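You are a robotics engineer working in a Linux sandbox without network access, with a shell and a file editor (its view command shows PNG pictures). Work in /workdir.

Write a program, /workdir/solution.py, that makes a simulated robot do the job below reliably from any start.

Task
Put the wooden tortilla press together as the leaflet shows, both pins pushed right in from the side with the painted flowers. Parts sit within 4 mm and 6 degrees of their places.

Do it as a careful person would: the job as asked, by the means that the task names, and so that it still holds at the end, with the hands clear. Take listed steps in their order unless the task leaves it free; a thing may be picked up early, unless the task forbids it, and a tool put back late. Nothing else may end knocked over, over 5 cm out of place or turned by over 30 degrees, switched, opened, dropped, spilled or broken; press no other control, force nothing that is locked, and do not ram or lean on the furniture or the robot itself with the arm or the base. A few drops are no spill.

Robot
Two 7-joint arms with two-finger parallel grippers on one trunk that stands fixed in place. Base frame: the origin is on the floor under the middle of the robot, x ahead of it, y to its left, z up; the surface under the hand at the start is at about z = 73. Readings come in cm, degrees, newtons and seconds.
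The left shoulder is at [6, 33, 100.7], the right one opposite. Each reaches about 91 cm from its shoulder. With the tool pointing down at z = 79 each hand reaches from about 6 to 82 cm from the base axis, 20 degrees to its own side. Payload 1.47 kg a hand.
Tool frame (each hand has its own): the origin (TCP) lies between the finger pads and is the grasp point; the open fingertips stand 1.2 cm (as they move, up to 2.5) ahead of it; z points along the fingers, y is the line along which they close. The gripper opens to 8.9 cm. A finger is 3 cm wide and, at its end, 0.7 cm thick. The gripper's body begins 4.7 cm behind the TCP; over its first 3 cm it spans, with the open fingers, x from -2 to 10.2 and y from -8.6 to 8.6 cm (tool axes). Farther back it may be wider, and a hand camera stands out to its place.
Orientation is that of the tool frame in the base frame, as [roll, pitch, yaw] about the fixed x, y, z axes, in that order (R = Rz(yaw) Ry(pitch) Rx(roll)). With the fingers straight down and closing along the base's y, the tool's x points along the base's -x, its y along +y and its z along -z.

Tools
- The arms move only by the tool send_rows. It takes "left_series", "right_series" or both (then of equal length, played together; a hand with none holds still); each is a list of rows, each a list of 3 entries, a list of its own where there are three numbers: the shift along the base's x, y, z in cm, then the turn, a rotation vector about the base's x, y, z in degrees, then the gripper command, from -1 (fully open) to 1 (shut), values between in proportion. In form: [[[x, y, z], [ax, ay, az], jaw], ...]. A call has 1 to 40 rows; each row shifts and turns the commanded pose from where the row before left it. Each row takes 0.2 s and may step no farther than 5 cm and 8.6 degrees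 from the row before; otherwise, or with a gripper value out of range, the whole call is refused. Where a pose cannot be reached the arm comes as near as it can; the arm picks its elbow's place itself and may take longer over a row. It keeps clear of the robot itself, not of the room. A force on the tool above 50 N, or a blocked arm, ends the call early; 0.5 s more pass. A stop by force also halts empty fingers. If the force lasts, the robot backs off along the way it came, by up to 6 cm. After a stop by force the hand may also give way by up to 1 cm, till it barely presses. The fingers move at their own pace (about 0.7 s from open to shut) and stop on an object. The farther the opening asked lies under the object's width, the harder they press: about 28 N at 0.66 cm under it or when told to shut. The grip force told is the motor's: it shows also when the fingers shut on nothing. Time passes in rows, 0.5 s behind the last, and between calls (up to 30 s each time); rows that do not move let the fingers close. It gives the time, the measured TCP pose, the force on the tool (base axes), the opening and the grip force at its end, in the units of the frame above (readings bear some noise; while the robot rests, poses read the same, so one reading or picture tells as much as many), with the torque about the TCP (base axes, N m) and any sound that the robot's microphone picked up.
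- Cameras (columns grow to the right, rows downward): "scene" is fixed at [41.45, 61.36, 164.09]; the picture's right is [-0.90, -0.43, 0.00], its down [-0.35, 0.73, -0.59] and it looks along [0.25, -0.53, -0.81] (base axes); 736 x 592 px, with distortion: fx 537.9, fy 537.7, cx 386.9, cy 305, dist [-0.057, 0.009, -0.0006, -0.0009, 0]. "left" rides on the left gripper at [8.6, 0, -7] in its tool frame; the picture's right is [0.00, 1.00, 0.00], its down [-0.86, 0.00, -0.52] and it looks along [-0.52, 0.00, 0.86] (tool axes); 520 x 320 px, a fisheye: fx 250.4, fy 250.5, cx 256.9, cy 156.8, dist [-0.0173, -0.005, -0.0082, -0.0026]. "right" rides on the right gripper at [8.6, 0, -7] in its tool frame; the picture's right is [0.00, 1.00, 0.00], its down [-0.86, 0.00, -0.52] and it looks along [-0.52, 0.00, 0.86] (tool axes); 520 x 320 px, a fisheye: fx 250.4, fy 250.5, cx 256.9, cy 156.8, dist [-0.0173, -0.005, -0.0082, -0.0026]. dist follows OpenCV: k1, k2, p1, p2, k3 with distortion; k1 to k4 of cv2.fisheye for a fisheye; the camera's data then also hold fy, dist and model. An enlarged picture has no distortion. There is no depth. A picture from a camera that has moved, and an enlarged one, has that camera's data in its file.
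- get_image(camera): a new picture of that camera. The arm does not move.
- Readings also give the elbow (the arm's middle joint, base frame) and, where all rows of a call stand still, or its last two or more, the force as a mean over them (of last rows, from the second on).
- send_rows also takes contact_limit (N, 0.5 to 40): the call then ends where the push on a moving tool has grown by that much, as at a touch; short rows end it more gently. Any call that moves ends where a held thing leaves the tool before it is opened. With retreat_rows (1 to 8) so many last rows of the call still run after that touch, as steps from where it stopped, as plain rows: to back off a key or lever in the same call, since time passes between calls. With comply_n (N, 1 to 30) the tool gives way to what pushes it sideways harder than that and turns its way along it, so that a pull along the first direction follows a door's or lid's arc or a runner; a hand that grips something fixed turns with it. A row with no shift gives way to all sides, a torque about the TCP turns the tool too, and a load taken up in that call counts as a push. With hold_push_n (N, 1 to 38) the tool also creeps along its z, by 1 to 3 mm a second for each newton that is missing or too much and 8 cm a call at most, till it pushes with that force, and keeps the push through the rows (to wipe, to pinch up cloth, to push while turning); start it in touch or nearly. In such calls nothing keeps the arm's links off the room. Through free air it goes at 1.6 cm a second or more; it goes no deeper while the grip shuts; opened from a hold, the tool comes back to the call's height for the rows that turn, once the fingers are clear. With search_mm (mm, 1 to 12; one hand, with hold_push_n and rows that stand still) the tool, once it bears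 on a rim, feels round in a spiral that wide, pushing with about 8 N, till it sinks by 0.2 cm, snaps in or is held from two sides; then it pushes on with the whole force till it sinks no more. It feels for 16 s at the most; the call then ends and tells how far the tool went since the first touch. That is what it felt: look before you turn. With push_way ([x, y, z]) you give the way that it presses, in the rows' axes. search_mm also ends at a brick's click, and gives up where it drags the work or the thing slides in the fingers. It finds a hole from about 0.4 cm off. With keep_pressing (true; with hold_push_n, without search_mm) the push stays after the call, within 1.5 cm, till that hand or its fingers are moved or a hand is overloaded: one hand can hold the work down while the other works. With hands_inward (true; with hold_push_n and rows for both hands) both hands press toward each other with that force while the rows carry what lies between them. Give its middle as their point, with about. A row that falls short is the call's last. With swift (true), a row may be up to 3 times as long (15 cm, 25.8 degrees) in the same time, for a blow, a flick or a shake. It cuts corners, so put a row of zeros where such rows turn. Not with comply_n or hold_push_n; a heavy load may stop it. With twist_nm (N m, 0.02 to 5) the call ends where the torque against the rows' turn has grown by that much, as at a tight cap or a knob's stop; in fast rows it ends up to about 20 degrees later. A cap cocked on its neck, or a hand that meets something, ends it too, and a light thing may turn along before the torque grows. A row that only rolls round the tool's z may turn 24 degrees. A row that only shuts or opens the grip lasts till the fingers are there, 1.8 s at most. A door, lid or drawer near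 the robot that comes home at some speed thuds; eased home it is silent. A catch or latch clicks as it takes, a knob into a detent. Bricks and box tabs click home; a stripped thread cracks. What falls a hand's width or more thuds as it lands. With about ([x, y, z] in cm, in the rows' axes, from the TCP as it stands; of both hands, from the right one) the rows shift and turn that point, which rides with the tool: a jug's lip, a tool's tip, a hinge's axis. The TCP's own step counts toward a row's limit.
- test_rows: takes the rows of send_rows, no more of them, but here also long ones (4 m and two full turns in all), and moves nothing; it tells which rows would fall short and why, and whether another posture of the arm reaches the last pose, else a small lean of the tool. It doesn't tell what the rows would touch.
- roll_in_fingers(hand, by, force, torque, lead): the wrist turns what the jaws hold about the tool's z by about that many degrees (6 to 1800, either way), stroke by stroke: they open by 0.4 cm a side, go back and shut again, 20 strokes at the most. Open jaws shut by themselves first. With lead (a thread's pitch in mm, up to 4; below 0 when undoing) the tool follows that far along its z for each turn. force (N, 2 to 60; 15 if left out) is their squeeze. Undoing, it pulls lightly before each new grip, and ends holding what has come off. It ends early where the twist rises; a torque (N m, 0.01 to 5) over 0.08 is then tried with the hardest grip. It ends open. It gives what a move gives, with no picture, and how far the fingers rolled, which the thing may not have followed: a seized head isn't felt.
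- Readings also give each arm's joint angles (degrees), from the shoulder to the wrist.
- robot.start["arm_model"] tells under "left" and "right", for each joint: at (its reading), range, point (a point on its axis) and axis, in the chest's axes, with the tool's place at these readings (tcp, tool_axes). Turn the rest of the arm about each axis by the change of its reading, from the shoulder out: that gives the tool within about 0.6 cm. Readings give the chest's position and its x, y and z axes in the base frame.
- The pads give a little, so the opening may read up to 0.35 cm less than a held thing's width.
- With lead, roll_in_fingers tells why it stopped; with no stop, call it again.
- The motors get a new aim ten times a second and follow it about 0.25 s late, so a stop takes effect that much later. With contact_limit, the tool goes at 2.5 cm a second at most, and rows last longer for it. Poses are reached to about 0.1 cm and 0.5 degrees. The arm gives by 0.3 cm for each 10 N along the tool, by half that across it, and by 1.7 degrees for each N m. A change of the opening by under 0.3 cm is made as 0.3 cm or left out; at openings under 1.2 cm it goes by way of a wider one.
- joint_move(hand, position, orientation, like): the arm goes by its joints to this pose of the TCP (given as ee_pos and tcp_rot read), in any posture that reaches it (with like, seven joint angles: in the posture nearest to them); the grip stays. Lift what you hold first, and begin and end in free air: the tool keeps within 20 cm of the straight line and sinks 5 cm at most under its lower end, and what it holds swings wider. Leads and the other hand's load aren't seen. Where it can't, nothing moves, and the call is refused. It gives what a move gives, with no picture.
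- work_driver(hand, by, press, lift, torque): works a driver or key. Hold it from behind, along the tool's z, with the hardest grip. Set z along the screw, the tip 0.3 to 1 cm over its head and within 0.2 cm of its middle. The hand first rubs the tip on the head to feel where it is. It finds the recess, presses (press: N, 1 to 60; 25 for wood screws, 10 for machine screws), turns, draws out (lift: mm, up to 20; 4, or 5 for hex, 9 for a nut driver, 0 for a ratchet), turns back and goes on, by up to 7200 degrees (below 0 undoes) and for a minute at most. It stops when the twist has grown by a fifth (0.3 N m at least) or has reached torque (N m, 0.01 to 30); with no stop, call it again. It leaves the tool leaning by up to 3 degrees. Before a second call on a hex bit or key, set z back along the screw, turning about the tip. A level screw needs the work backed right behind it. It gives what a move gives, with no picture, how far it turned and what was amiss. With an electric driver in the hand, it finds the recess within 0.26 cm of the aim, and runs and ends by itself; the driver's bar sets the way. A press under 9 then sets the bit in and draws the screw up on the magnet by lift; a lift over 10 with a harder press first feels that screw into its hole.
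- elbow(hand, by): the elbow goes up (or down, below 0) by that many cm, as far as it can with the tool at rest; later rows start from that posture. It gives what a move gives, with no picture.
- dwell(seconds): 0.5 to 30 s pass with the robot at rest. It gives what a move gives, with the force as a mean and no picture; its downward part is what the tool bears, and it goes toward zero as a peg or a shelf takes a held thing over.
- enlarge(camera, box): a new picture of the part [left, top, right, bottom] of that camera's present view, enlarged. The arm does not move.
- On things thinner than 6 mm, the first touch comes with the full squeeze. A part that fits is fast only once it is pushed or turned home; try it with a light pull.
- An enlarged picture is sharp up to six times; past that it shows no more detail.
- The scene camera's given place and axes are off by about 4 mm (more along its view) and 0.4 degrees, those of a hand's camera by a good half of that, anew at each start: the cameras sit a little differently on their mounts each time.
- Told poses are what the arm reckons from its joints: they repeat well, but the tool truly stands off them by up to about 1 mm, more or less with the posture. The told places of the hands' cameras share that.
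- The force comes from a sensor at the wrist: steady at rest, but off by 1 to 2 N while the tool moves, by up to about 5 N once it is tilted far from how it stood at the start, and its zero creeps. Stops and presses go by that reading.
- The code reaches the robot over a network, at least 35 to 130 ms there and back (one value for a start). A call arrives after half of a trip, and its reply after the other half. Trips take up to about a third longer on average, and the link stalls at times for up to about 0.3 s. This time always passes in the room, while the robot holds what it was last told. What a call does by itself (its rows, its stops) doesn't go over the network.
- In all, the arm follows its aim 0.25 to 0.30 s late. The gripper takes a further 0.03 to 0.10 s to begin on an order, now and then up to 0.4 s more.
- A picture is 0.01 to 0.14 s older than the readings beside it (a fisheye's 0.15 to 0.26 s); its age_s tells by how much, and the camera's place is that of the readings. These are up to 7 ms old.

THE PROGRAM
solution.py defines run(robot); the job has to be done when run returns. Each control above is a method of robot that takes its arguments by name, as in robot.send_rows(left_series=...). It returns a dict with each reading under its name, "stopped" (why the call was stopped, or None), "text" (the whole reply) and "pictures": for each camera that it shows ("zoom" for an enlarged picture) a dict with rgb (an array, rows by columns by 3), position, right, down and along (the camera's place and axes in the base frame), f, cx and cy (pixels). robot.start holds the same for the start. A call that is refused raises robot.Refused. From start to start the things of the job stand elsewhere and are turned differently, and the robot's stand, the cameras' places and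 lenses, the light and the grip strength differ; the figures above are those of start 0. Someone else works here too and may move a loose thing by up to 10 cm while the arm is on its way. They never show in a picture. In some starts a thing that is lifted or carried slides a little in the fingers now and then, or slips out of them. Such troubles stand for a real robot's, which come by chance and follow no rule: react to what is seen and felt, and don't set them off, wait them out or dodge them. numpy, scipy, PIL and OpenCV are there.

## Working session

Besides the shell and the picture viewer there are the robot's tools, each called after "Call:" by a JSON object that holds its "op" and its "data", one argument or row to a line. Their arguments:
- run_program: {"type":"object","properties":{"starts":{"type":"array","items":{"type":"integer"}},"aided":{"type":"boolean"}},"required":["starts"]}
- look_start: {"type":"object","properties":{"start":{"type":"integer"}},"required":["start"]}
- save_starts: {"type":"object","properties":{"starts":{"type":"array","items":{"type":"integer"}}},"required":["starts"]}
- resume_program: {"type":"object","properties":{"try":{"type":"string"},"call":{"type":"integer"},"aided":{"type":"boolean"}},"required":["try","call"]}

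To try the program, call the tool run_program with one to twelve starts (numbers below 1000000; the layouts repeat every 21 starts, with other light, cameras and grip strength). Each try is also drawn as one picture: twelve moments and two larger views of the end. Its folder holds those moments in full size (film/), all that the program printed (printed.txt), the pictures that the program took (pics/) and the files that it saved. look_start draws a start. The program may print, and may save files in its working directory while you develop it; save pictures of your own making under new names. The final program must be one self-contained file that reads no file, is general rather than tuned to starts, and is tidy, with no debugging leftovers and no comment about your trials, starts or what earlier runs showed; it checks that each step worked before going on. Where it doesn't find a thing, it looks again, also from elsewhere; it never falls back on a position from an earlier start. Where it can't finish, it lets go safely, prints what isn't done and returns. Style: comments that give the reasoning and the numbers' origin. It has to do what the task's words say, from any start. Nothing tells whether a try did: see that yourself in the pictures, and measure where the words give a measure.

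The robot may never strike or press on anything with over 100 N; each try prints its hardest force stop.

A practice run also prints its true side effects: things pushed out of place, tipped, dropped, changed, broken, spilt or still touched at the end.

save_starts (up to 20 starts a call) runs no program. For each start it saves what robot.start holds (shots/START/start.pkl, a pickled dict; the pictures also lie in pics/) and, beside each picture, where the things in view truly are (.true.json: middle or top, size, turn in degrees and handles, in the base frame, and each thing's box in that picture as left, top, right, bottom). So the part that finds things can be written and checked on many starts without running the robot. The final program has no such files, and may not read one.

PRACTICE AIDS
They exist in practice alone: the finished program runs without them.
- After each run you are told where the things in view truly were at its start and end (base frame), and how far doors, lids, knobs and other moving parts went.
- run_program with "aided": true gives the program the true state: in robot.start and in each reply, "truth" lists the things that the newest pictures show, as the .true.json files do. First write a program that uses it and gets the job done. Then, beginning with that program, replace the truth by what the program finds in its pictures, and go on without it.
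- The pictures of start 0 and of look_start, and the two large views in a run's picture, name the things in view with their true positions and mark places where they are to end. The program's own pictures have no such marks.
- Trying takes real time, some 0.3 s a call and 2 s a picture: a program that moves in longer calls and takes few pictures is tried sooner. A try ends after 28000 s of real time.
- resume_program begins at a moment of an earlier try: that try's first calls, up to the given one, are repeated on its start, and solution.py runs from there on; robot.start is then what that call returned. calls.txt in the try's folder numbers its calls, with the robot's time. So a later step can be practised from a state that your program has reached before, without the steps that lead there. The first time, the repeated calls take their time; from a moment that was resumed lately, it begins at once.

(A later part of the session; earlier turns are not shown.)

```bash
cd /workdir && wc -l dev/src/*.py && cat dev/src/00*.py dev/src/10_geom.py dev/src/20_models.py
```

```text
  225 dev/src/10_geom.py
  115 dev/src/20_models.py
  259 dev/src/30_vision.py
  206 dev/src/40_robot.py
  106 dev/src/45_parts.py
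   88 dev/src/50_find.py
  171 dev/src/60_bench.py
 1170 total
import copy
import functools
import itertools

import cv2
import numpy as np
from scipy.spatial import ConvexHull
from scipy.spatial.transform import Rotation

# --------------------------------------------------------------------------
# Poses: 4 x 4 matrices, cm and degrees
# --------------------------------------------------------------------------

X, Y, Z = np.eye(3)
SAME = np.eye(4)


def pose(at=(0, 0, 0), turn=(0, 0, 0)):
    """A pose from a position and a rotation vector or matrix."""
    T = SAME.copy()
    turn = np.asarray(turn, float)
    T[:3, :3] = turn if turn.ndim == 2 else cv2.Rodrigues(np.radians(turn))[0]
    T[:3, 3] = at
    return T


def turned(axis, angle):
    return pose(turn=np.asarray(axis) * angle)


def shifted(T, by):
    return pose(by) @ T


def inv(T):
    return pose(-T[:3, :3].T @ T[:3, 3], T[:3, :3].T)


def apply(T, points):
    return np.asarray(points) @ T[:3, :3].T + T[:3, 3]


def rotvec(T):
    return Rotation.from_matrix(T[:3, :3]).as_rotvec(degrees=True)


def unit(v):
    v = np.asarray(v, float)
    return v / np.maximum(np.linalg.norm(v, axis=-1, keepdims=True), 1e-9)


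def heading(v):
    return np.degrees(np.arctan2(v[1], v[0]))


def wrap(angle):
    return (angle + 180) % 360 - 180


def angle_between(a, b):
    return np.degrees(np.arccos(np.clip(unit(a) @ unit(b), -1, 1)))


def gap(A, B, point=(0, 0, 0)):
    """How far two poses of one thing differ: (cm at its point, degrees)."""
    return np.linalg.norm(apply(A, point) - apply(B, point)), np.linalg.norm(rotvec(inv(A) @ B))


# --------------------------------------------------------------------------
# Shapes: convex pieces (what hides and what collides) and edges (what is seen)
# --------------------------------------------------------------------------

class Shape:
    """Each edge is kept with the normals of its two faces; from these a view
    tells whether it is an outline, a visible crease, or not to be seen."""

    def __init__(self, material=None):
        self.material = self.current = material
        self.pieces, self.hulls, self.lines, self.line_materials = [], [], [], []

    def made_of(self, material):
        """Sets the material of what is added from here on."""
        self.current = material
        return self

    def solid(self, points):
        hull = ConvexHull(points)
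        middle = (hull.min_bound + hull.max_bound) / 2
        self.pieces.append((np.unique(hull.equations.round(5), axis=0), middle,
                            np.linalg.norm(hull.points - middle, axis=1).max()))
        self.hulls.append(hull)
        return self

    def prism(self, profile, y0, y1, frame=SAME, seen=True):
        """A convex (x, z) profile, listed anticlockwise, drawn out along y."""
        a = np.array([[x, y0, z] for x, z in profile], float)
        b = a + [0, y1 - y0, 0]
        side = unit(np.cross(Y, np.roll(a, -1, 0) - a))
        for i in range(len(a) * seen):
            for p, q, m, n in ((a[i - 1], a[i], side[i - 1], -Y), (b[i - 1], b[i], side[i - 1], Y),
                               (a[i], b[i], side[i - 1], side[i])):
                self.line(p, q, m, n, frame)
        return self.solid(apply(frame, np.vstack([a, b])))

    def box(self, xs, ys, zs, frame=SAME, seen=True):
        return self.prism(rounded(xs, zs), *ys, frame, seen)

    def lathe(self, profile, frame=SAME, sides=32):
        """A (y, radius) profile turned about y."""
        angles = np.arange(sides) * 2 * np.pi / sides
        spokes = np.c_[np.cos(angles), 0 * angles, np.sin(angles)]
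        rings = [y * Y + r * spokes for y, r in profile]
        faces = [np.tile(-Y, (sides, 1))]
        for a, b in zip(rings, rings[1:]):
            faces.append(unit(np.cross(b - a, np.roll(a + b, -1, 0) - a - b)))
        faces.append(np.tile(Y, (sides, 1)))
        for k, ring in enumerate(rings):
            for i in range(sides):
                self.line(ring[i - 1], ring[i], faces[k][i - 1], faces[k + 1][i - 1], frame)
                if k:
                    self.line(rings[k - 1][i], ring[i], faces[k][i - 1], faces[k][i], frame)
        return self.solid(apply(frame, np.vstack([ring[::4] for ring in rings])))

    def rim(self, points, normal):
        """The rim of a hole in a face; it shows as long as the face does."""
        for p, q in zip(points, np.roll(points, -1, 0)):
            self.line(p, q, normal, 0 * normal)
        return self

    def bore(self, radius, half_length):
        """The rims of a hole along y through the origin."""
        angles = np.arange(20) * np.pi / 10
        for side in (-1, 1):
            self.rim(np.c_[radius * np.cos(angles), 0 * angles + side * half_length,
                           radius * np.sin(angles)], side * Y)
        return self

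    def line(self, p, q, m, n, frame=SAME):
        self.lines.append([apply(frame, p), apply(frame, q), frame[:3, :3] @ m, frame[:3, :3] @ n])
        self.line_materials.append(self.current)

    def done(self, spacing=0.25):
        """Spreads sample points along the edges."""
        self.corners = np.vstack([hull.points for hull in self.hulls])
        self.middle = (self.corners.min(0) + self.corners.max(0)) / 2
        self.radius = np.linalg.norm(self.corners - self.middle, axis=1).max()
        lines = np.array(self.lines).reshape(-1, 4, 3)
        length = np.linalg.norm(lines[:, 1] - lines[:, 0], axis=1)
        count = np.ceil(length / spacing).astype(int)
        self.index = np.repeat(np.arange(len(lines)), count)
        self.share = np.concatenate([(np.arange(n) + 0.5) / n for n in count] + [[]])
        p, q, self.face_a, self.face_b = lines[self.index].transpose(1, 0, 2)
        self.points = p + (q - p) * self.share[:, None]
        self.tangent = unit(q - p)
        self.step = (length / np.maximum(count, 1))[self.index]
        self.materials = np.array(self.line_materials)[self.index]
        return self

    def skin(self):
        """Points on the pieces' faces, about 0.6 cm apart, for collision checks."""
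        points = []
        for hull in self.hulls:
            for a, b, c in hull.points[hull.simplices]:
                n = int(max(np.linalg.norm([a - b, b - c, c - a], axis=1)) / 0.4) + 1
                i, j = np.triu_indices(n + 1)
                points.append(a + np.outer(i / n, b - a) + np.outer(1 - j / n, c - a))
        points = np.vstack([self.corners] + points)
        return points[np.unique(np.round(points / 0.6), axis=0, return_index=True)[1]]

    def template(self):
        """Points inside the shape, and points just round it."""
        points = np.random.default_rng(0).uniform(self.corners.min(0) - 1.5, self.corners.max(0) + 1.5, (6000, 3))
        distance = self.distances(points)
        return points[distance < -0.3][:150], points[(distance > 0.5) & (distance < 1.4)][:200]

    def hides(self, eye, points, margin=0.0):
        """Which sight lines from the eye to the points run through the shape."""
        hidden = np.zeros(len(points), bool)
        sight = points - eye
        far = np.maximum(np.einsum("ij,ij->i", sight, sight), 1e-9)

        def passing(middle, radius):
            toward = sight @ (middle - eye)
            along = (toward / far).clip(0, 1)
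            miss = along * (along * far - 2 * toward) + (middle - eye) @ (middle - eye)
            return (miss < (radius + 2 * abs(margin)) ** 2).nonzero()[0]

        for planes, middle, radius in self.pieces if len(passing(self.middle, self.radius)) else ():
            near = passing(middle, radius)
            if len(near):
                height = planes[:, :3] @ eye + planes[:, 3] - margin
                rate = planes[:, :3] @ sight[near].T
                rate[np.abs(rate) < 1e-9] = 1e-9
                cut = -height[:, None] / rate
                hidden[near] |= np.where(rate < 0, cut, 0).max(0, initial=0) < np.where(rate > 0, cut, 1).min(0, initial=1)
        return hidden

    def distances(self, points, enough=3.0):
        """The points' distances from the shape (below 0 inside), never overstated."""
        least = np.full(len(points), float(enough))
        for planes, middle, radius in self.pieces:
            near = (np.einsum("ij,ij->i", points - middle, points - middle) < (radius + enough) ** 2).nonzero()[0]
            least[near] = np.minimum(least[near], (planes[:, :3] @ points[near].T + planes[:, 3:]).max(0))
        return least


def rounded(xs, zs, radii=(0, 0, 0, 0)):
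    """A rectangle's profile; the corners' radii run anticlockwise from low x, low z."""
    profile = []
    for k, (i, j) in enumerate(((0, 0), (1, 0), (1, 1), (0, 1))):
        r = radii[k]
        x, z = xs[i] + r * (1 - 2 * i), zs[j] + r * (1 - 2 * j)
        for a in np.radians(180 + 90 * k + np.linspace(0, 90, 6 if r else 1)):
            profile.append((x + r * np.cos(a), z + r * np.sin(a)))
    return profile


def clearances(shape, T, bodies):
    """The shape's distance from each of the bodies, as far as it's under 2.5 cm."""
    middle = apply(T, shape.middle)
    return [body.distances(apply(inv(U) @ T, shape.skin), 2.5).min()
            if body.distances(apply(inv(U), [middle]), shape.radius + 3)[0] < shape.radius + 2.5 else 2.5
            for body, U in bodies]


# --------------------------------------------------------------------------
# The kit. Press frame: origin in the middle of the base's top, x from the
# short posts to the tall ones, y away from the flowers (the way the pins go
# in), z up. A part's origin is the middle of its hole, a pin's is under its
# head, so that in the finished press all frames are parallel. The sizes are
# the product's own, measured in close-up pictures.
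# --------------------------------------------------------------------------

PALE, DARK, RED, STEEL, WHITE, BLACK = range(6)
HINGE_X, POST_Y = 11.3, 2.5          # the mortises' middles
MORTISE_DEPTH = 2.5
PLATE_HINGE_Z, LEVER_HINGE_Z = 3.4, 6.1
POST_FACE_Y = POST_Y + 0.9           # a pin's head ends against this face
POST_TOP = 1.6                       # above the hole
HEAD_LENGTH, SHAFT_LENGTH = 1.85, 7.95
BOARD_Z, TABLE_Z = -3.4, -4.3


def make_post(length):
    # The edges are eased, so that the post looks 0.2 mm smaller on each side
    # than its 3 x 1.8 cm, and the last 2.2 mm of the foot are chamfered.
    foot = POST_TOP - length
    post = Shape(PALE).prism(rounded((-1.478, 1.478), (foot + 0.22, POST_TOP), (0, 0, 0.66, 0.66)),
                             -0.88, 0.88)
    post.box((-1.3, 1.3), (-0.7, 0.7), (foot, foot + 0.3), seen=False)
    return post.bore(0.54, 0.88).done()


def make_base():
    base = Shape(DARK).box((-14.5, 14.5), (-8.6, 8.6), (BOARD_Z, 0))
    rim = np.array([[-1, -1, 0], [1, -1, 0], [1, 1, 0], [-1, 1, 0]]) * [1.543, 0.962, 0]
    for x in (-HINGE_X, HINGE_X):
        for y in (-POST_Y, POST_Y):
            base.rim(rim + [x, y, 0], Z)
    return base.done()


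def make_fittings():
    """The cleats and the pins' rests on the board."""
    fittings = Shape(PALE)
    for x in (20.15, 26.25):
        for y in (0.7, 3.3, 8.2, 10.8):
            fittings.box((x - 1.25, x + 1.25), (y - 0.3, y + 0.3), (BOARD_Z, BOARD_Z + 0.8), seen=False)
    for x in (20.1, 27.1):
        for y in (-13.3, -8.5):
            fittings.box((x - 1.2, x + 1.2), (y - 0.42, y + 0.42), (BOARD_Z, BOARD_Z + 1.7), seen=False)
    return fittings.done()


BASE = make_base()
FITTINGS = make_fittings()
BOARD = Shape(WHITE).box((-37, 37), (-20, 16), (TABLE_Z, BOARD_Z)).done()
TABLE = Shape().box((-90, 90), (-52, 45), (TABLE_Z - 4, TABLE_Z), seen=False).done()
LEAFLET = Shape().box((-21.2, 21.2), (0, 12), (0, 29.9), seen=False).done()      # with its stand
LEAFLET_PLACE = pose((0, 17.3, TABLE_Z), -X * 25)
SHORT_POST, TALL_POST = make_post(7.5), make_post(10.2)
PLATE = (Shape(DARK).box((3.12, 19.42), (-8.16, 8.16), (-3.4, -1.4))
         .prism(rounded((-1.5, 19.2), (-1.4, 1.4), (0.7, 0, 0.7, 0.7)), -1.487, 1.487)
         .bore(0.56, 1.487).done())
LEVER = (Shape(PALE).prism(rounded((-18.3, 1.39), (-1.29, 1.29), (0, 0.7, 0.7, 0)), -1.49, 1.49)
         .lathe([(18.3, 1.23), (19.6, 0.96), (22.3, 1.12), (25.8, 1.24), (27.7, 1.2), (28.25, 0.98)],
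                turned(Z, 90))
         .bore(0.56, 1.49).done())
HEAD_PROFILE = [(-HEAD_LENGTH, 0.85), (0.1 - HEAD_LENGTH, 1.02), (0.35 - HEAD_LENGTH, 1.15), (-0.6, 1.15), (0, 1.05)]
PIN_HEAD = Shape(RED).lathe(HEAD_PROFILE).done()
PIN = (Shape(RED).lathe(HEAD_PROFILE)
       .made_of(STEEL).lathe([(0, 0.48), (SHAFT_LENGTH - 0.5, 0.48), (SHAFT_LENGTH, 0.16)]).done())


# --------------------------------------------------------------------------
# The hand, in its tool frame
# --------------------------------------------------------------------------

FULL_OPENING = 8.89


def fingertip(opening):
    """How far the tips stand ahead of the TCP. Each finger swings on a 5.5 cm
    link, which takes it from 1.2 cm when open to 2.5 cm when nearly shut."""
    return np.sqrt(5.5 ** 2 - (opening / 2 - 0.9) ** 2) - 3.0


def pad_edges(opening):
    """The two edges of each pad that the hand's own camera sees against the room.
    The pad lies 1 mm inside the finger's sides and 2.6 mm inside its tip."""
    pads, end = Shape(BLACK), fingertip(opening) - 0.26
    for side in (-1, 1):
        y = side * opening / 2
        pads.line((-1.2, y, end), (1.3, y, end), -side * Y, Z)
        pads.line((-1.4, y, end - 0.2), (-1.4, y, end - 3), -side * Y, -X)
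    return pads.box((-1.4, 1.4), (-opening / 2, opening / 2), (end - 3.4, end), seen=False).done()


@functools.lru_cache(maxsize=None)
def hand_shape(opening, with_camera=True):
    hand, tip, pad = Shape(), fingertip(opening), opening / 2

    def both_sides(*slices):
        for side in (-1, 1):
            hand.solid([(x * half_width, side * y, z) for half_width, y, z in slices for x in (-1, 1)])

    both_sides((1.5, pad, tip), (1.5, pad + 0.7, tip), (1.5, pad, tip - 4), (1.5, pad + 0.7, tip - 4))
    both_sides((0.9, pad + 0.3, tip - 1.1), (0.9, pad + 1.35, tip - 1.1), (1.0, pad + 0.3, tip - 5.3),
               (1.0, pad + 1.6, tip - 3.9))
    both_sides((1.6, pad + 0.3, tip - 4.1), (1.6, pad + 1.8, tip - 3.9), (1.6, pad + 3.6, tip - 5.5),
               (1.6, pad + 4.1, tip - 6.6), (1.6, 4.6, -9.5), (1.6, 1.3, -7.5))
    hand.solid([(x * half_width, y * half_span, z) for x in (-1, 1) for y in (-1, 1)
                for half_width, half_span, z in ((2, 3.2, -4.7), (2.4, 5.0, -8), (3.8, 4.6, -11), (3.8, 3.8, -15))])
    if with_camera:
        hand.box((6.8, 10.8), (-1.9, 1.9), (-9.8, -5.2), seen=False)     # the camera,
        hand.box((2.0, 8.0), (-1.0, 1.0), (-10.5, -7.6), seen=False)     # its bracket
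        hand.box((-4.6, 4.6), (-4.6, 4.6), (-30, -15), seen=False)       # and the wrist
    return hand.done()cat: 'dev/src/00*.py': No such file or directory
```

```bash
cd /workdir && cat dev/src/30_vision.py dev/src/40_robot.py
```

```text
# --------------------------------------------------------------------------
# Pictures, and the fit of known shapes to the edges in them
# --------------------------------------------------------------------------

def soft(value, width):
    return np.clip(0.5 + value / width, 0, 1)


def chroma(rgb):
    """Log ratios red/green and green/blue: they don't change in a shadow."""
    log = np.log(np.maximum(rgb, 0) + 5)
    return log[..., :2] - log[..., 1:]


class Estimate:
    """A pose to be fitted: T0 moved about a pivot, with a spread (cm, degrees)
    for each of the six ways along and about the given axes."""

    def __init__(self, T0, shift, turn, pivot=(0, 0, 0), axes=np.eye(3), shape=None):
        self.T0, self.shape, self.frame = T0, shape, pose(apply(T0, pivot), axes)
        self.sigma = np.r_[np.broadcast_to(shift, 3), np.broadcast_to(turn, 3)]
        self.x, self.T = np.zeros(6), T0
        self.support, self.seen, self.spread = 0.0, 0.0, self.sigma

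    def move(self, change):
        self.x = self.x + change
        self.T = self.frame @ pose(self.x[:3], self.x[3:]) @ inv(self.frame) @ self.T0


def loose(shape, T, shift, turn, axes=np.eye(3)):
    return Estimate(T, shift, turn, shape.middle, axes, shape)


class Camera:
    """What is learnt about one camera: its colour cast and how it really sits."""

    def __init__(self, on_hand):
        self.on_hand = on_hand
        self.white = np.array([0.05, 0.12])       # warm room light, till the board has been seen
        error = 0.22 if on_hand else 0.4          # cm and degrees, from the robot's description
        self.mount = Estimate(SAME, (error, error, 1.6 * error), error)


class View:
    def __init__(self, picture, camera, robot_bodies, pads=None):
        self.picture, self.camera, self.robot_bodies, self.pads = picture, camera, robot_bodies, pads
        axes = np.c_[picture["right"], picture["down"], picture["along"]]
        self.told = pose(picture["position"], Rotation.from_matrix(axes).as_matrix())
        self.image = cv2.GaussianBlur(picture["rgb"].astype(np.float32), (0, 0), 0.7)
        self.size = np.array(self.image.shape[1::-1])
        self.f = np.array([picture["f"], picture.get("fy", picture["f"])])
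        # An arm stands up to 1 mm off its told pose, differently in each posture.
        self.wobble = Estimate(np.eye(4), *[0.05 if camera.on_hand else 0.002] * 2)
        self.maps_white = None

    @property
    def T(self):
        return self.told @ self.camera.mount.T @ self.wobble.T

    def project(self, points):
        """Pixels of the points, and which of them lie in the picture."""
        p, model, T = self.picture, self.picture.get("model"), self.T
        x, y, z = T[:3, :3].T @ (points - T[:3, 3]).T
        ahead = z > 0.5
        x, y = x / np.maximum(z, 0.5), y / np.maximum(z, 0.5)
        r2 = x * x + y * y + 1e-12
        if model == "fisheye":
            k1, k2, k3, k4 = p["dist"]
            theta = np.arctan(np.sqrt(r2))
            t2 = theta * theta
            scale = theta * (1 + t2 * (k1 + t2 * (k2 + t2 * (k3 + t2 * k4)))) / np.sqrt(r2)
            x, y, ahead = x * scale, y * scale, ahead & (theta < 1.0)       # the image circle ends there
        elif model:
            k1, k2, p1, p2, k3 = p["dist"]
            scale = 1 + r2 * (k1 + r2 * (k2 + r2 * k3)) + 2 * (p1 * y + p2 * x)
            x, y, ahead = x * scale + p2 * r2, y * scale + p1 * r2, ahead & (r2 < 1.5)
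        u, v = x * self.f[0] + p["cx"], y * self.f[1] + p["cy"]
        return np.stack([u, v], 1), ahead & (u > 2) & (v > 2) & (u < self.size[0] - 3) & (v < self.size[1] - 3)

    def unhidden(self, points, bodies, margin=-0.04):
        """Which points neither the bodies nor the robot hide."""
        eye, clear = self.T[:3, 3], np.ones(len(points), bool)
        for group, extra in ((self.robot_bodies, 0.08), (bodies, margin)):
            for shape, T in group:
                back = inv(T)
                clear[clear] = ~shape.hides(apply(back, eye), apply(back, points[clear]), extra)
        return clear

    @property
    def maps(self):
        """For each pixel and material, how well the colour fits (0 to 1).

        Against the board's white, redness (the first ratio less the second) is
        under -0.1 for the pale wood, 0.1 to 0.25 for the dark wood and over
        0.5 for the pins' heads. Steel and board are both grey."""
        if self.maps_white is not self.camera.white:
            self.maps_white = self.camera.white
            a, b = np.moveaxis(chroma(self.image) - self.camera.white.astype(np.float32), 2, 0)
            lit = soft(self.image.max(2) - 22, 12)
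            pale = soft(b - 0.2, 0.12) * soft(b - a - 0.01, 0.08) * soft(a - 0.05, 0.08)
            dark = soft(a - b - 0.075, 0.06) * soft(0.38 - a + b, 0.12) * soft(a - 0.02, 0.08)
            red = soft(a - b - 0.4, 0.14)
            grey = soft(0.16 - np.hypot(a, b), 0.14)
            self._maps = [pale * lit, dark * lit, red * lit, grey, grey * lit, soft(75 - self.image.max(2), 40)]
        return self._maps

    def sample(self, image, pixels):
        pixels = pixels.astype(np.float32)
        return cv2.remap(image, pixels[..., 0], pixels[..., 1], cv2.INTER_LINEAR,
                         borderMode=cv2.BORDER_REPLICATE)

    def lookup(self, image, points, bodies=None):
        """The image's values at the points, and which of these are in sight."""
        pixels, seen = self.project(points)
        if bodies is not None:
            seen[seen] = self.unhidden(points[seen], bodies)
        column, row = np.round(pixels.clip(0, self.size - 1)).astype(int).T
        return image[row, column], seen


class Edges:
    """The edge points of one shape in one view, each with the three likeliest
    steps in the picture along its normal."""

    def __init__(self, view, target, bodies, reach):
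        self.view, self.target = view, target
        shape, T = target.shape, target.T
        sight = unit(apply(inv(T), view.T[:3, 3]) - shape.points)
        a, b = (shape.face_a * sight).sum(1), (shape.face_b * sight).sum(1)
        rim = ~shape.face_b.any(1)
        outline = (a * b < 0) & ~rim
        crease = ((shape.face_a * shape.face_b).sum(1) < 0.7) & (a > 0.15) & (b > 0.15)
        chosen = np.flatnonzero(outline | crease | (rim & (a > 0.2)))
        points = apply(T, shape.points[chosen])
        pixels, seen = view.project(points)
        if target is not view.pads:
            seen[seen] = view.unhidden(points[seen], bodies)
        chosen, points, pixels = chosen[seen], points[seen], pixels[seen]
        self.count = len(chosen)
        if not self.count:
            return
        tangent = (view.project(points + 0.01 * shape.tangent[chosen] @ T[:3, :3].T)[0] - pixels) * 100
        self.length = np.linalg.norm(tangent, axis=1) * shape.step[chosen]
        tangent = unit(tangent)
        normal = tangent[:, ::-1] * [-1, 1]
        outward = (shape.face_a + shape.face_b)[chosen] @ T[:3, :3].T
        flip = ((view.project(points + 0.01 * outward)[0] - pixels) * normal).sum(1) < 0
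        normal[flip] *= -1
        self.local, self.pixels, self.normal = shape.points[chosen], pixels, normal
        self.kind = np.where(outline, 0, np.where(rim, 1, 2))[chosen]
        self.scale = view.f[0] / np.linalg.norm(points - view.T[:3, 3], axis=1)    # pixels per cm
        self.slope = np.stack([((view.project(points + 0.01 * axis)[0] - pixels) * normal).sum(1)
                               for axis in (X, Y, Z)], 1) * 100
        self.search(shape.materials[chosen], tangent, reach)

    def search(self, materials, tangent, reach):
        view = self.view
        radius = int(np.clip(2.5 * reach * np.median(self.scale), 3, 70))
        offsets = np.arange(-radius - 5, radius + 6)
        line = self.pixels[:, None] + self.normal[:, None] * offsets[:, None]
        rgb = sum(view.sample(view.image, line + tangent[:, None] * k) for k in (-1.2, 0, 1.2)) / 3
        match = np.zeros(line.shape[:2], np.float32)
        for material in set(materials):
            match[materials == material] = view.sample(view.maps[material], line[materials == material])

        def at(values, k):
            return values[:, 5 + k:values.shape[1] - 5 + k]

        step = np.linalg.norm(np.gradient(rgb, axis=1), axis=2)
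        level = 0.02 * rgb.mean(2) + 1.2
        # Steel mirrors the room in bright stripes; only its change of hue counts.
        steel = self.steel = materials == STEEL
        step[steel] = np.linalg.norm(np.gradient(chroma(rgb[steel]), axis=1), axis=2) * 60
        level[steel] = 1.5
        inside = (at(match, -2) + at(match, -3) + at(match, -4)) / 3
        outside = (at(match, 2) + at(match, 3) + at(match, 4)) / 3
        kind = self.kind[:, None]
        colour = np.where(kind == 0, (0.03 + inside) * (1 - 0.7 * outside),
                          np.where(kind == 1, 0.1 + 0.7 * np.maximum(inside, outside), 0.4 * inside * outside))
        colour[steel] = (inside * (inside - outside).clip(0, 1))[steel]
        left, mid, right = at(step, -1), at(step, 0), at(step, 1)
        strength = mid ** 2 / (mid ** 2 + at(level, 0) ** 2 * 2)
        weight = np.where((mid > left) & (mid >= right), strength * colour, 0)
        place = offsets[5:-5] + 0.5 * (left - right) / np.minimum(left - 2 * mid + right, -1e-6)
        best = np.argsort(-weight * np.exp(-(offsets[5:-5] / radius) ** 2), axis=1)[:, :3]
        self.weight = np.take_along_axis(weight, best, 1)
        self.place = np.take_along_axis(place, best, 1).clip(-100, 100)

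    def misses(self):
        """Pixels from each edge point to its three candidates, and the points."""
        points = apply(self.target.T, self.local)
        pixels = self.view.project(points)[0]
        return self.place - ((pixels - self.pixels) * self.normal).sum(1, keepdims=True), points

    def equations(self, tolerance, columns):
        """Weighted residuals and their derivatives by each estimate in columns."""
        miss, points = self.misses()
        sigma = np.hypot(tolerance * self.scale, 0.5)
        share = self.weight * np.exp(-0.5 * (miss / sigma[:, None]) ** 2)
        residual = (share * miss).sum(1) / (share.sum(1) + 1e-9)
        # Errors along an edge go together over some 12 pixels.
        weight = share.sum(1) / (share.sum(1) + 0.12) * np.minimum(self.length / 12, 1) / sigma ** 2
        jacobian = np.zeros((self.count, 6 * len(columns)))
        for k, estimate in enumerate(columns):
            if estimate is self.target:
                frame, sign = estimate.frame @ pose(estimate.x[:3]), 1
            elif estimate is self.view.wobble or estimate is self.view.camera.mount:
                frame, sign = self.view.T, -1
            else:
                continue
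            turning = np.radians(np.cross(points - frame[:3, 3], self.slope))
            jacobian[:, 6 * k:6 * k + 6] = sign * np.hstack([self.slope @ frame[:3, :3], turning @ frame[:3, :3]])
        return jacobian, residual, weight

    def support(self):
        """Length (cm) of the outline that the picture bears out, and of all of it."""
        miss = self.misses()[0]
        near = np.abs(miss) < np.hypot(0.05 * self.scale, 0.9)[:, None]
        length = self.length / self.scale * (self.kind < 2) * ~self.steel
        return length @ np.minimum((self.weight * near).max(1) / 0.3, 1), length.sum()


def colour_share(views, shape, T, bodies):
    """The share of the shape, as far as it's in sight, that shows its colour."""
    points = apply(T, (PIN_HEAD if shape is PIN else shape).template[0])
    values, seen = np.moveaxis([view.lookup(view.maps[shape.material], points, bodies) for view in views], 1, 0)
    return ((values * seen).sum() + 1) / (seen.sum() + 1)


def fit(views, targets, bodies, reach=0.5, also=()):
    """Moves the targets (and the cameras' estimates in also) till their edges lie
    on those in the views. The search narrows from reach (cm) round by round.
    Each target gets its support (0 to 1), the outline seen (cm) and its spread."""
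    columns = [*targets, *also]
    prior = np.concatenate([estimate.sigma for estimate in columns]) ** -2.0
    while True:
        hiding = list(bodies) + [(target.shape, target.T) for target in targets]
        groups = [Edges(view, target, hiding, reach) for view in views for target in targets]
        groups += [Edges(view, view.pads, [], reach / 2) for view in views if view.pads and view.camera.mount in also]
        groups = [group for group in groups if group.count]
        for tolerance in reach * np.array([1, 1, 0.7, 0.5, 0.35]):
            normal = np.diag(prior)
            pull = -prior * np.concatenate([estimate.x for estimate in columns])
            for group in groups:
                jacobian, residual, weight = group.equations(tolerance, columns)
                normal += (jacobian.T * weight) @ jacobian
                pull += (jacobian.T * weight) @ residual
            for estimate, change in zip(columns, np.linalg.solve(normal, pull).reshape(-1, 6)):
                estimate.move(change)
        if reach < 0.06:
            break
        reach *= 0.5
    for target, spread in zip(targets, np.sqrt(np.diag(np.linalg.inv(normal))).reshape(-1, 6)):
        found, target.seen = np.sum([(0, 0)] + [g.support() for g in groups if g.target is target], 0)
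        others = [body for body in hiding if body[0] is not target.shape or gap(body[1], target.T)[0] > 0.5]
        target.support = found / max(target.seen, 3.0) * colour_share(views, target.shape, target.T, others)
        target.spread = spread


# --------------------------------------------------------------------------
# The arms
# --------------------------------------------------------------------------

class Trouble(Exception):
    """A step didn't work out; the caller looks again and tries anew."""


TOOL_DOWN = np.diag([-1.0, 1, -1])      # fingers down, the camera on the robot's side


def tool_pose(at, yaw=0.0, swing=(0, 0, 0)):
    return pose(at, swing) @ turned(Z, yaw) @ pose(turn=TOOL_DOWN)


def swing_and_yaw(T):
    """Splits a tool's orientation into its lean from the vertical and its yaw."""
    swing = unit(np.cross(-Z, T[:3, 2])) * angle_between(-Z, T[:3, 2])
    return swing, heading((pose(turn=-swing) @ T)[:3, 0]) - 180


def glide(A, B, step=3.5, turn=7.0, extra_yaw=0.0):
    """The poses after A on a straight line to B. Lean and yaw change evenly, and
    extra_yaw of a full turn takes the long way round."""
    (swing_a, yaw_a), (swing_b, yaw_b) = swing_and_yaw(A), swing_and_yaw(B)
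    shift, swing, yaw = B[:3, 3] - A[:3, 3], swing_b - swing_a, wrap(yaw_b - yaw_a) + extra_yaw
    count = int(max(np.linalg.norm(shift) / step, (np.linalg.norm(swing) + abs(yaw)) / turn)) + 1
    return [tool_pose(A[:3, 3] + s * shift, yaw_a + s * yaw, swing_a + s * swing)
            for s in np.arange(1, count + 1) / count]


def limb(a, b, radius):
    """A rod round the line from a to b, standing for a link of an arm."""
    ball = radius * unit([v for v in itertools.product((-1, 0, 1), repeat=3) if any(v)])
    return Shape().solid(np.vstack([a + ball, b + ball])).done(), np.eye(4)


class Arm:
    # From the arm model: shoulder to elbow, elbow to wrist, the wrist's offsets
    # along and across the tool, and the forearm axis's angle to its link.
    UPPER, FORE, ALONG, ACROSS, CRANK = 29.77, 35.12, 24.7, 7.6, np.radians(12.75)

    def __init__(self, rig, name):
        self.rig, self.name, self.side = rig, name, 1 if name == "left" else -1
        self.model = rig.robot.start["arm_model"][name]
        self.chest = pose(rig.state["chest position"], np.transpose(rig.state["chest axes"]))
        self.shoulder = apply(self.chest, self.model["point"][0])
        self.jaw = -1.0
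        self.load = None          # the part in the fingers
        self.grip = None          # and its pose in the tool frame
        self.park = tool_pose((27, 47 * self.side, 103), 90 * self.side)

    def reading(self, what):
        return np.array(self.rig.state[f"{self.name}_{what}"], float)

    @property
    def T(self):
        return pose(self.reading("ee_pos"),
                    Rotation.from_euler("xyz", self.reading("tcp_rot"), degrees=True).as_matrix())

    @property
    def opening(self):
        return float(self.reading("gripper_width"))

    def bodies(self):
        """The hand and the links as they stand now."""
        moved, points = self.chest, []
        for point, axis, change in zip(self.model["point"], self.model["axis"],
                                       self.reading("joint angles") - self.model["at"]):
            points.append(apply(moved, point))
            moved = moved @ pose(point) @ turned(axis, change) @ pose(-np.array(point))
        hub = apply(self.T, -self.ALONG * Z)
        return [(hand_shape(round(self.opening, 1)), self.T), limb(points[0], points[2], 8),
                limb(points[3], points[4], 10), limb(points[4], hub, 6.5)]

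    def posture(self, poses):
        """For each tool pose, with the elbow up: the spare reach (cm), the
        wrist's bend, and the last joint's angle. A straight or side-turned wrist
        counts as no bend, as the arm swings its elbow about wildly there."""
        poses = np.asarray(poses)
        z = poses[:, :3, 2]
        hub = poses[:, :3, 3] - self.ALONG * z - self.shoulder

        def across(v):
            return unit(v - z * (v * z).sum(1, keepdims=True))

        outward = offset = across(hub * [1, 1, 0] + 0.3 * np.linalg.norm(hub, axis=1, keepdims=True) * Z)
        for _ in range(6):
            wrist = hub - self.ACROSS * offset
            d = np.linalg.norm(wrist, axis=1)
            inner = np.arccos(np.clip((d ** 2 + self.FORE ** 2 - self.UPPER ** 2) / (2 * d * self.FORE), -1, 1))
            pitch = (np.arcsin(wrist[:, 2] / d) - inner - self.CRANK)[:, None]
            forearm = unit(wrist * [1, 1, 0]) * np.cos(pitch) + Z * np.sin(pitch)
            offset = across(forearm)
        bend = np.degrees(np.arccos((forearm * z).sum(1).clip(-1, 1))) * ((offset * outward).sum(1) > 0.3)
        roll = np.degrees(np.arctan2((offset * poses[:, :3, 1]).sum(1), (offset * poses[:, :3, 0]).sum(1)))
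        return self.UPPER + self.FORE - d, bend * (d > 17), roll * self.side

    def strain(self, poses):
        """0 for an easy pose, more near the arm's limits, infinite beyond them."""
        spare, bend, roll = self.posture(poses)
        cost = (np.maximum(3.5 - spare, 0) / 2 + np.maximum(28 - bend, 0) / 12
                + np.maximum(np.abs(roll) - 165, 0) / 20)
        return np.where((spare > 0.9) & (bend > 16), cost, np.inf)

    def pulled_in(self, T):
        """The pose, drawn towards the shoulder as far as the reach demands."""
        while self.posture([T])[0][0] < 1.5:
            T = shifted(T, unit(self.shoulder - T[:3, 3]) * [0.5, 0.5, 0])
        return T

    def sweep(self, stations):
        """Poses from here through the stations. Where the last joint would run into
        its stop, the leg after the first station turns the other way round."""
        def through(extra_yaw):
            legs = zip([self.T] + stations, stations)
            return [T for k, (A, B) in enumerate(legs) for T in glide(A, B, extra_yaw=extra_yaw * (k == 1))]

        rolls = np.r_[self.reading("joint angles")[6], self.posture(through(0))[2]]
        return through(-360 * self.side * np.round(np.unwrap(rolls, period=360)[-1] / 360))

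    def raise_elbow(self):
        """An elbow that has swung aside stays there, and would cost reach later."""
        hub = apply(self.T, -self.ALONG * Z) - self.shoulder
        if abs((self.reading("elbow") - self.shoulder) @ unit(np.cross(hub, Z))) > 7:
            self.rig.state = self.rig.robot.elbow(hand=self.name, by=25)

    def rows(self, poses, jaw):
        rows, last = [], self.T
        for T in poses:
            rows.append([(T[:3, 3] - last[:3, 3]).tolist(), rotvec(T @ inv(last)).tolist(), float(jaw)])
            last = T
        return rows

    def reaches(self, poses):
        """Asks the robot whether it can follow the poses. Long rows will do for that."""
        stride = len(poses) // 38 + 1
        rows = self.rows(poses[::-stride][::-1], self.jaw)
        try:
            return "fall short" not in self.rig.robot.test_rows(**{self.name + "_series": rows})["text"]
        except self.rig.robot.Refused:
            return False

    def follow(self, poses, opening=None, **options):
        """Plays the poses, and tells why the arm stopped, if it did."""
        if opening is not None:
            self.jaw = float(np.clip(1 - 2 * opening / FULL_OPENING, -1, 1))
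        rows = self.rows(poses, self.jaw)
        for first in range(0, len(rows), 40):
            self.rig.state = self.rig.robot.send_rows(
                **{self.name + "_series": rows[first:first + 40]}, **options)
            if self.rig.state["stopped"]:
                return self.rig.state["stopped"]
        return None

    def go(self, T, step=1.5, **options):
        """A straight move that comes to rest, since pictures lag the arm."""
        return self.follow(glide(self.T, T, step, min(4 * step, 7)) + [T], **options)

    def fingers(self, opening):
        self.follow([self.T], opening)


class Rig:
    """The robot's two arms and three cameras."""

    def __init__(self, robot):
        self.robot, self.state = robot, robot.start
        self.left, self.right = self.arms = Arm(self, "left"), Arm(self, "right")
        self.cameras = {name: Camera(name != "scene") for name in ("scene", "left", "right")}
        self.wide = {name: self.view(name, picture) for name, picture in robot.start["pictures"].items()}
        self.camera_in_tool = {arm: inv(arm.T) @ self.wide[arm.name].told for arm in self.arms}

    def other(self, arm):
        return self.left if arm is self.right else self.right

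    def view(self, name, picture):
        bodies, pads = [], None
        for arm in self.arms:
            if arm.name == name:
                bodies.append((hand_shape(round(arm.opening, 1), False), arm.T))
                pads = loose(pad_edges(arm.opening), arm.T, 0, 0)
            else:
                bodies += arm.bodies()
        return View(picture, self.cameras[name], bodies, pads)

    def look(self, name):
        self.wide[name] = self.view(name, self.robot.get_image(camera=name)["pictures"][name])
        return self.wide[name]

    def zoom(self, name, points):
        """An enlarged picture round those of the points that the camera can see."""
        wide = copy.copy(self.wide[name])
        for arm in self.arms:
            if arm.name == name:
                wide.told = arm.T @ self.camera_in_tool[arm]
        pixels, seen = wide.project(np.asarray(points))
        if not seen.any():
            return self.look(name)
        low, high = pixels[seen].min(0), pixels[seen].max(0)
        half = np.maximum((high - low) / 2 + 8, wide.size.min() / 9)
        box = np.r_[np.maximum((low + high) / 2 - half, 0), np.minimum((low + high) / 2 + half, wide.size)]
        reply = self.robot.enlarge(camera=name, box=[int(v) for v in box])
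        return self.view(name, reply["pictures"]["zoom"])
```

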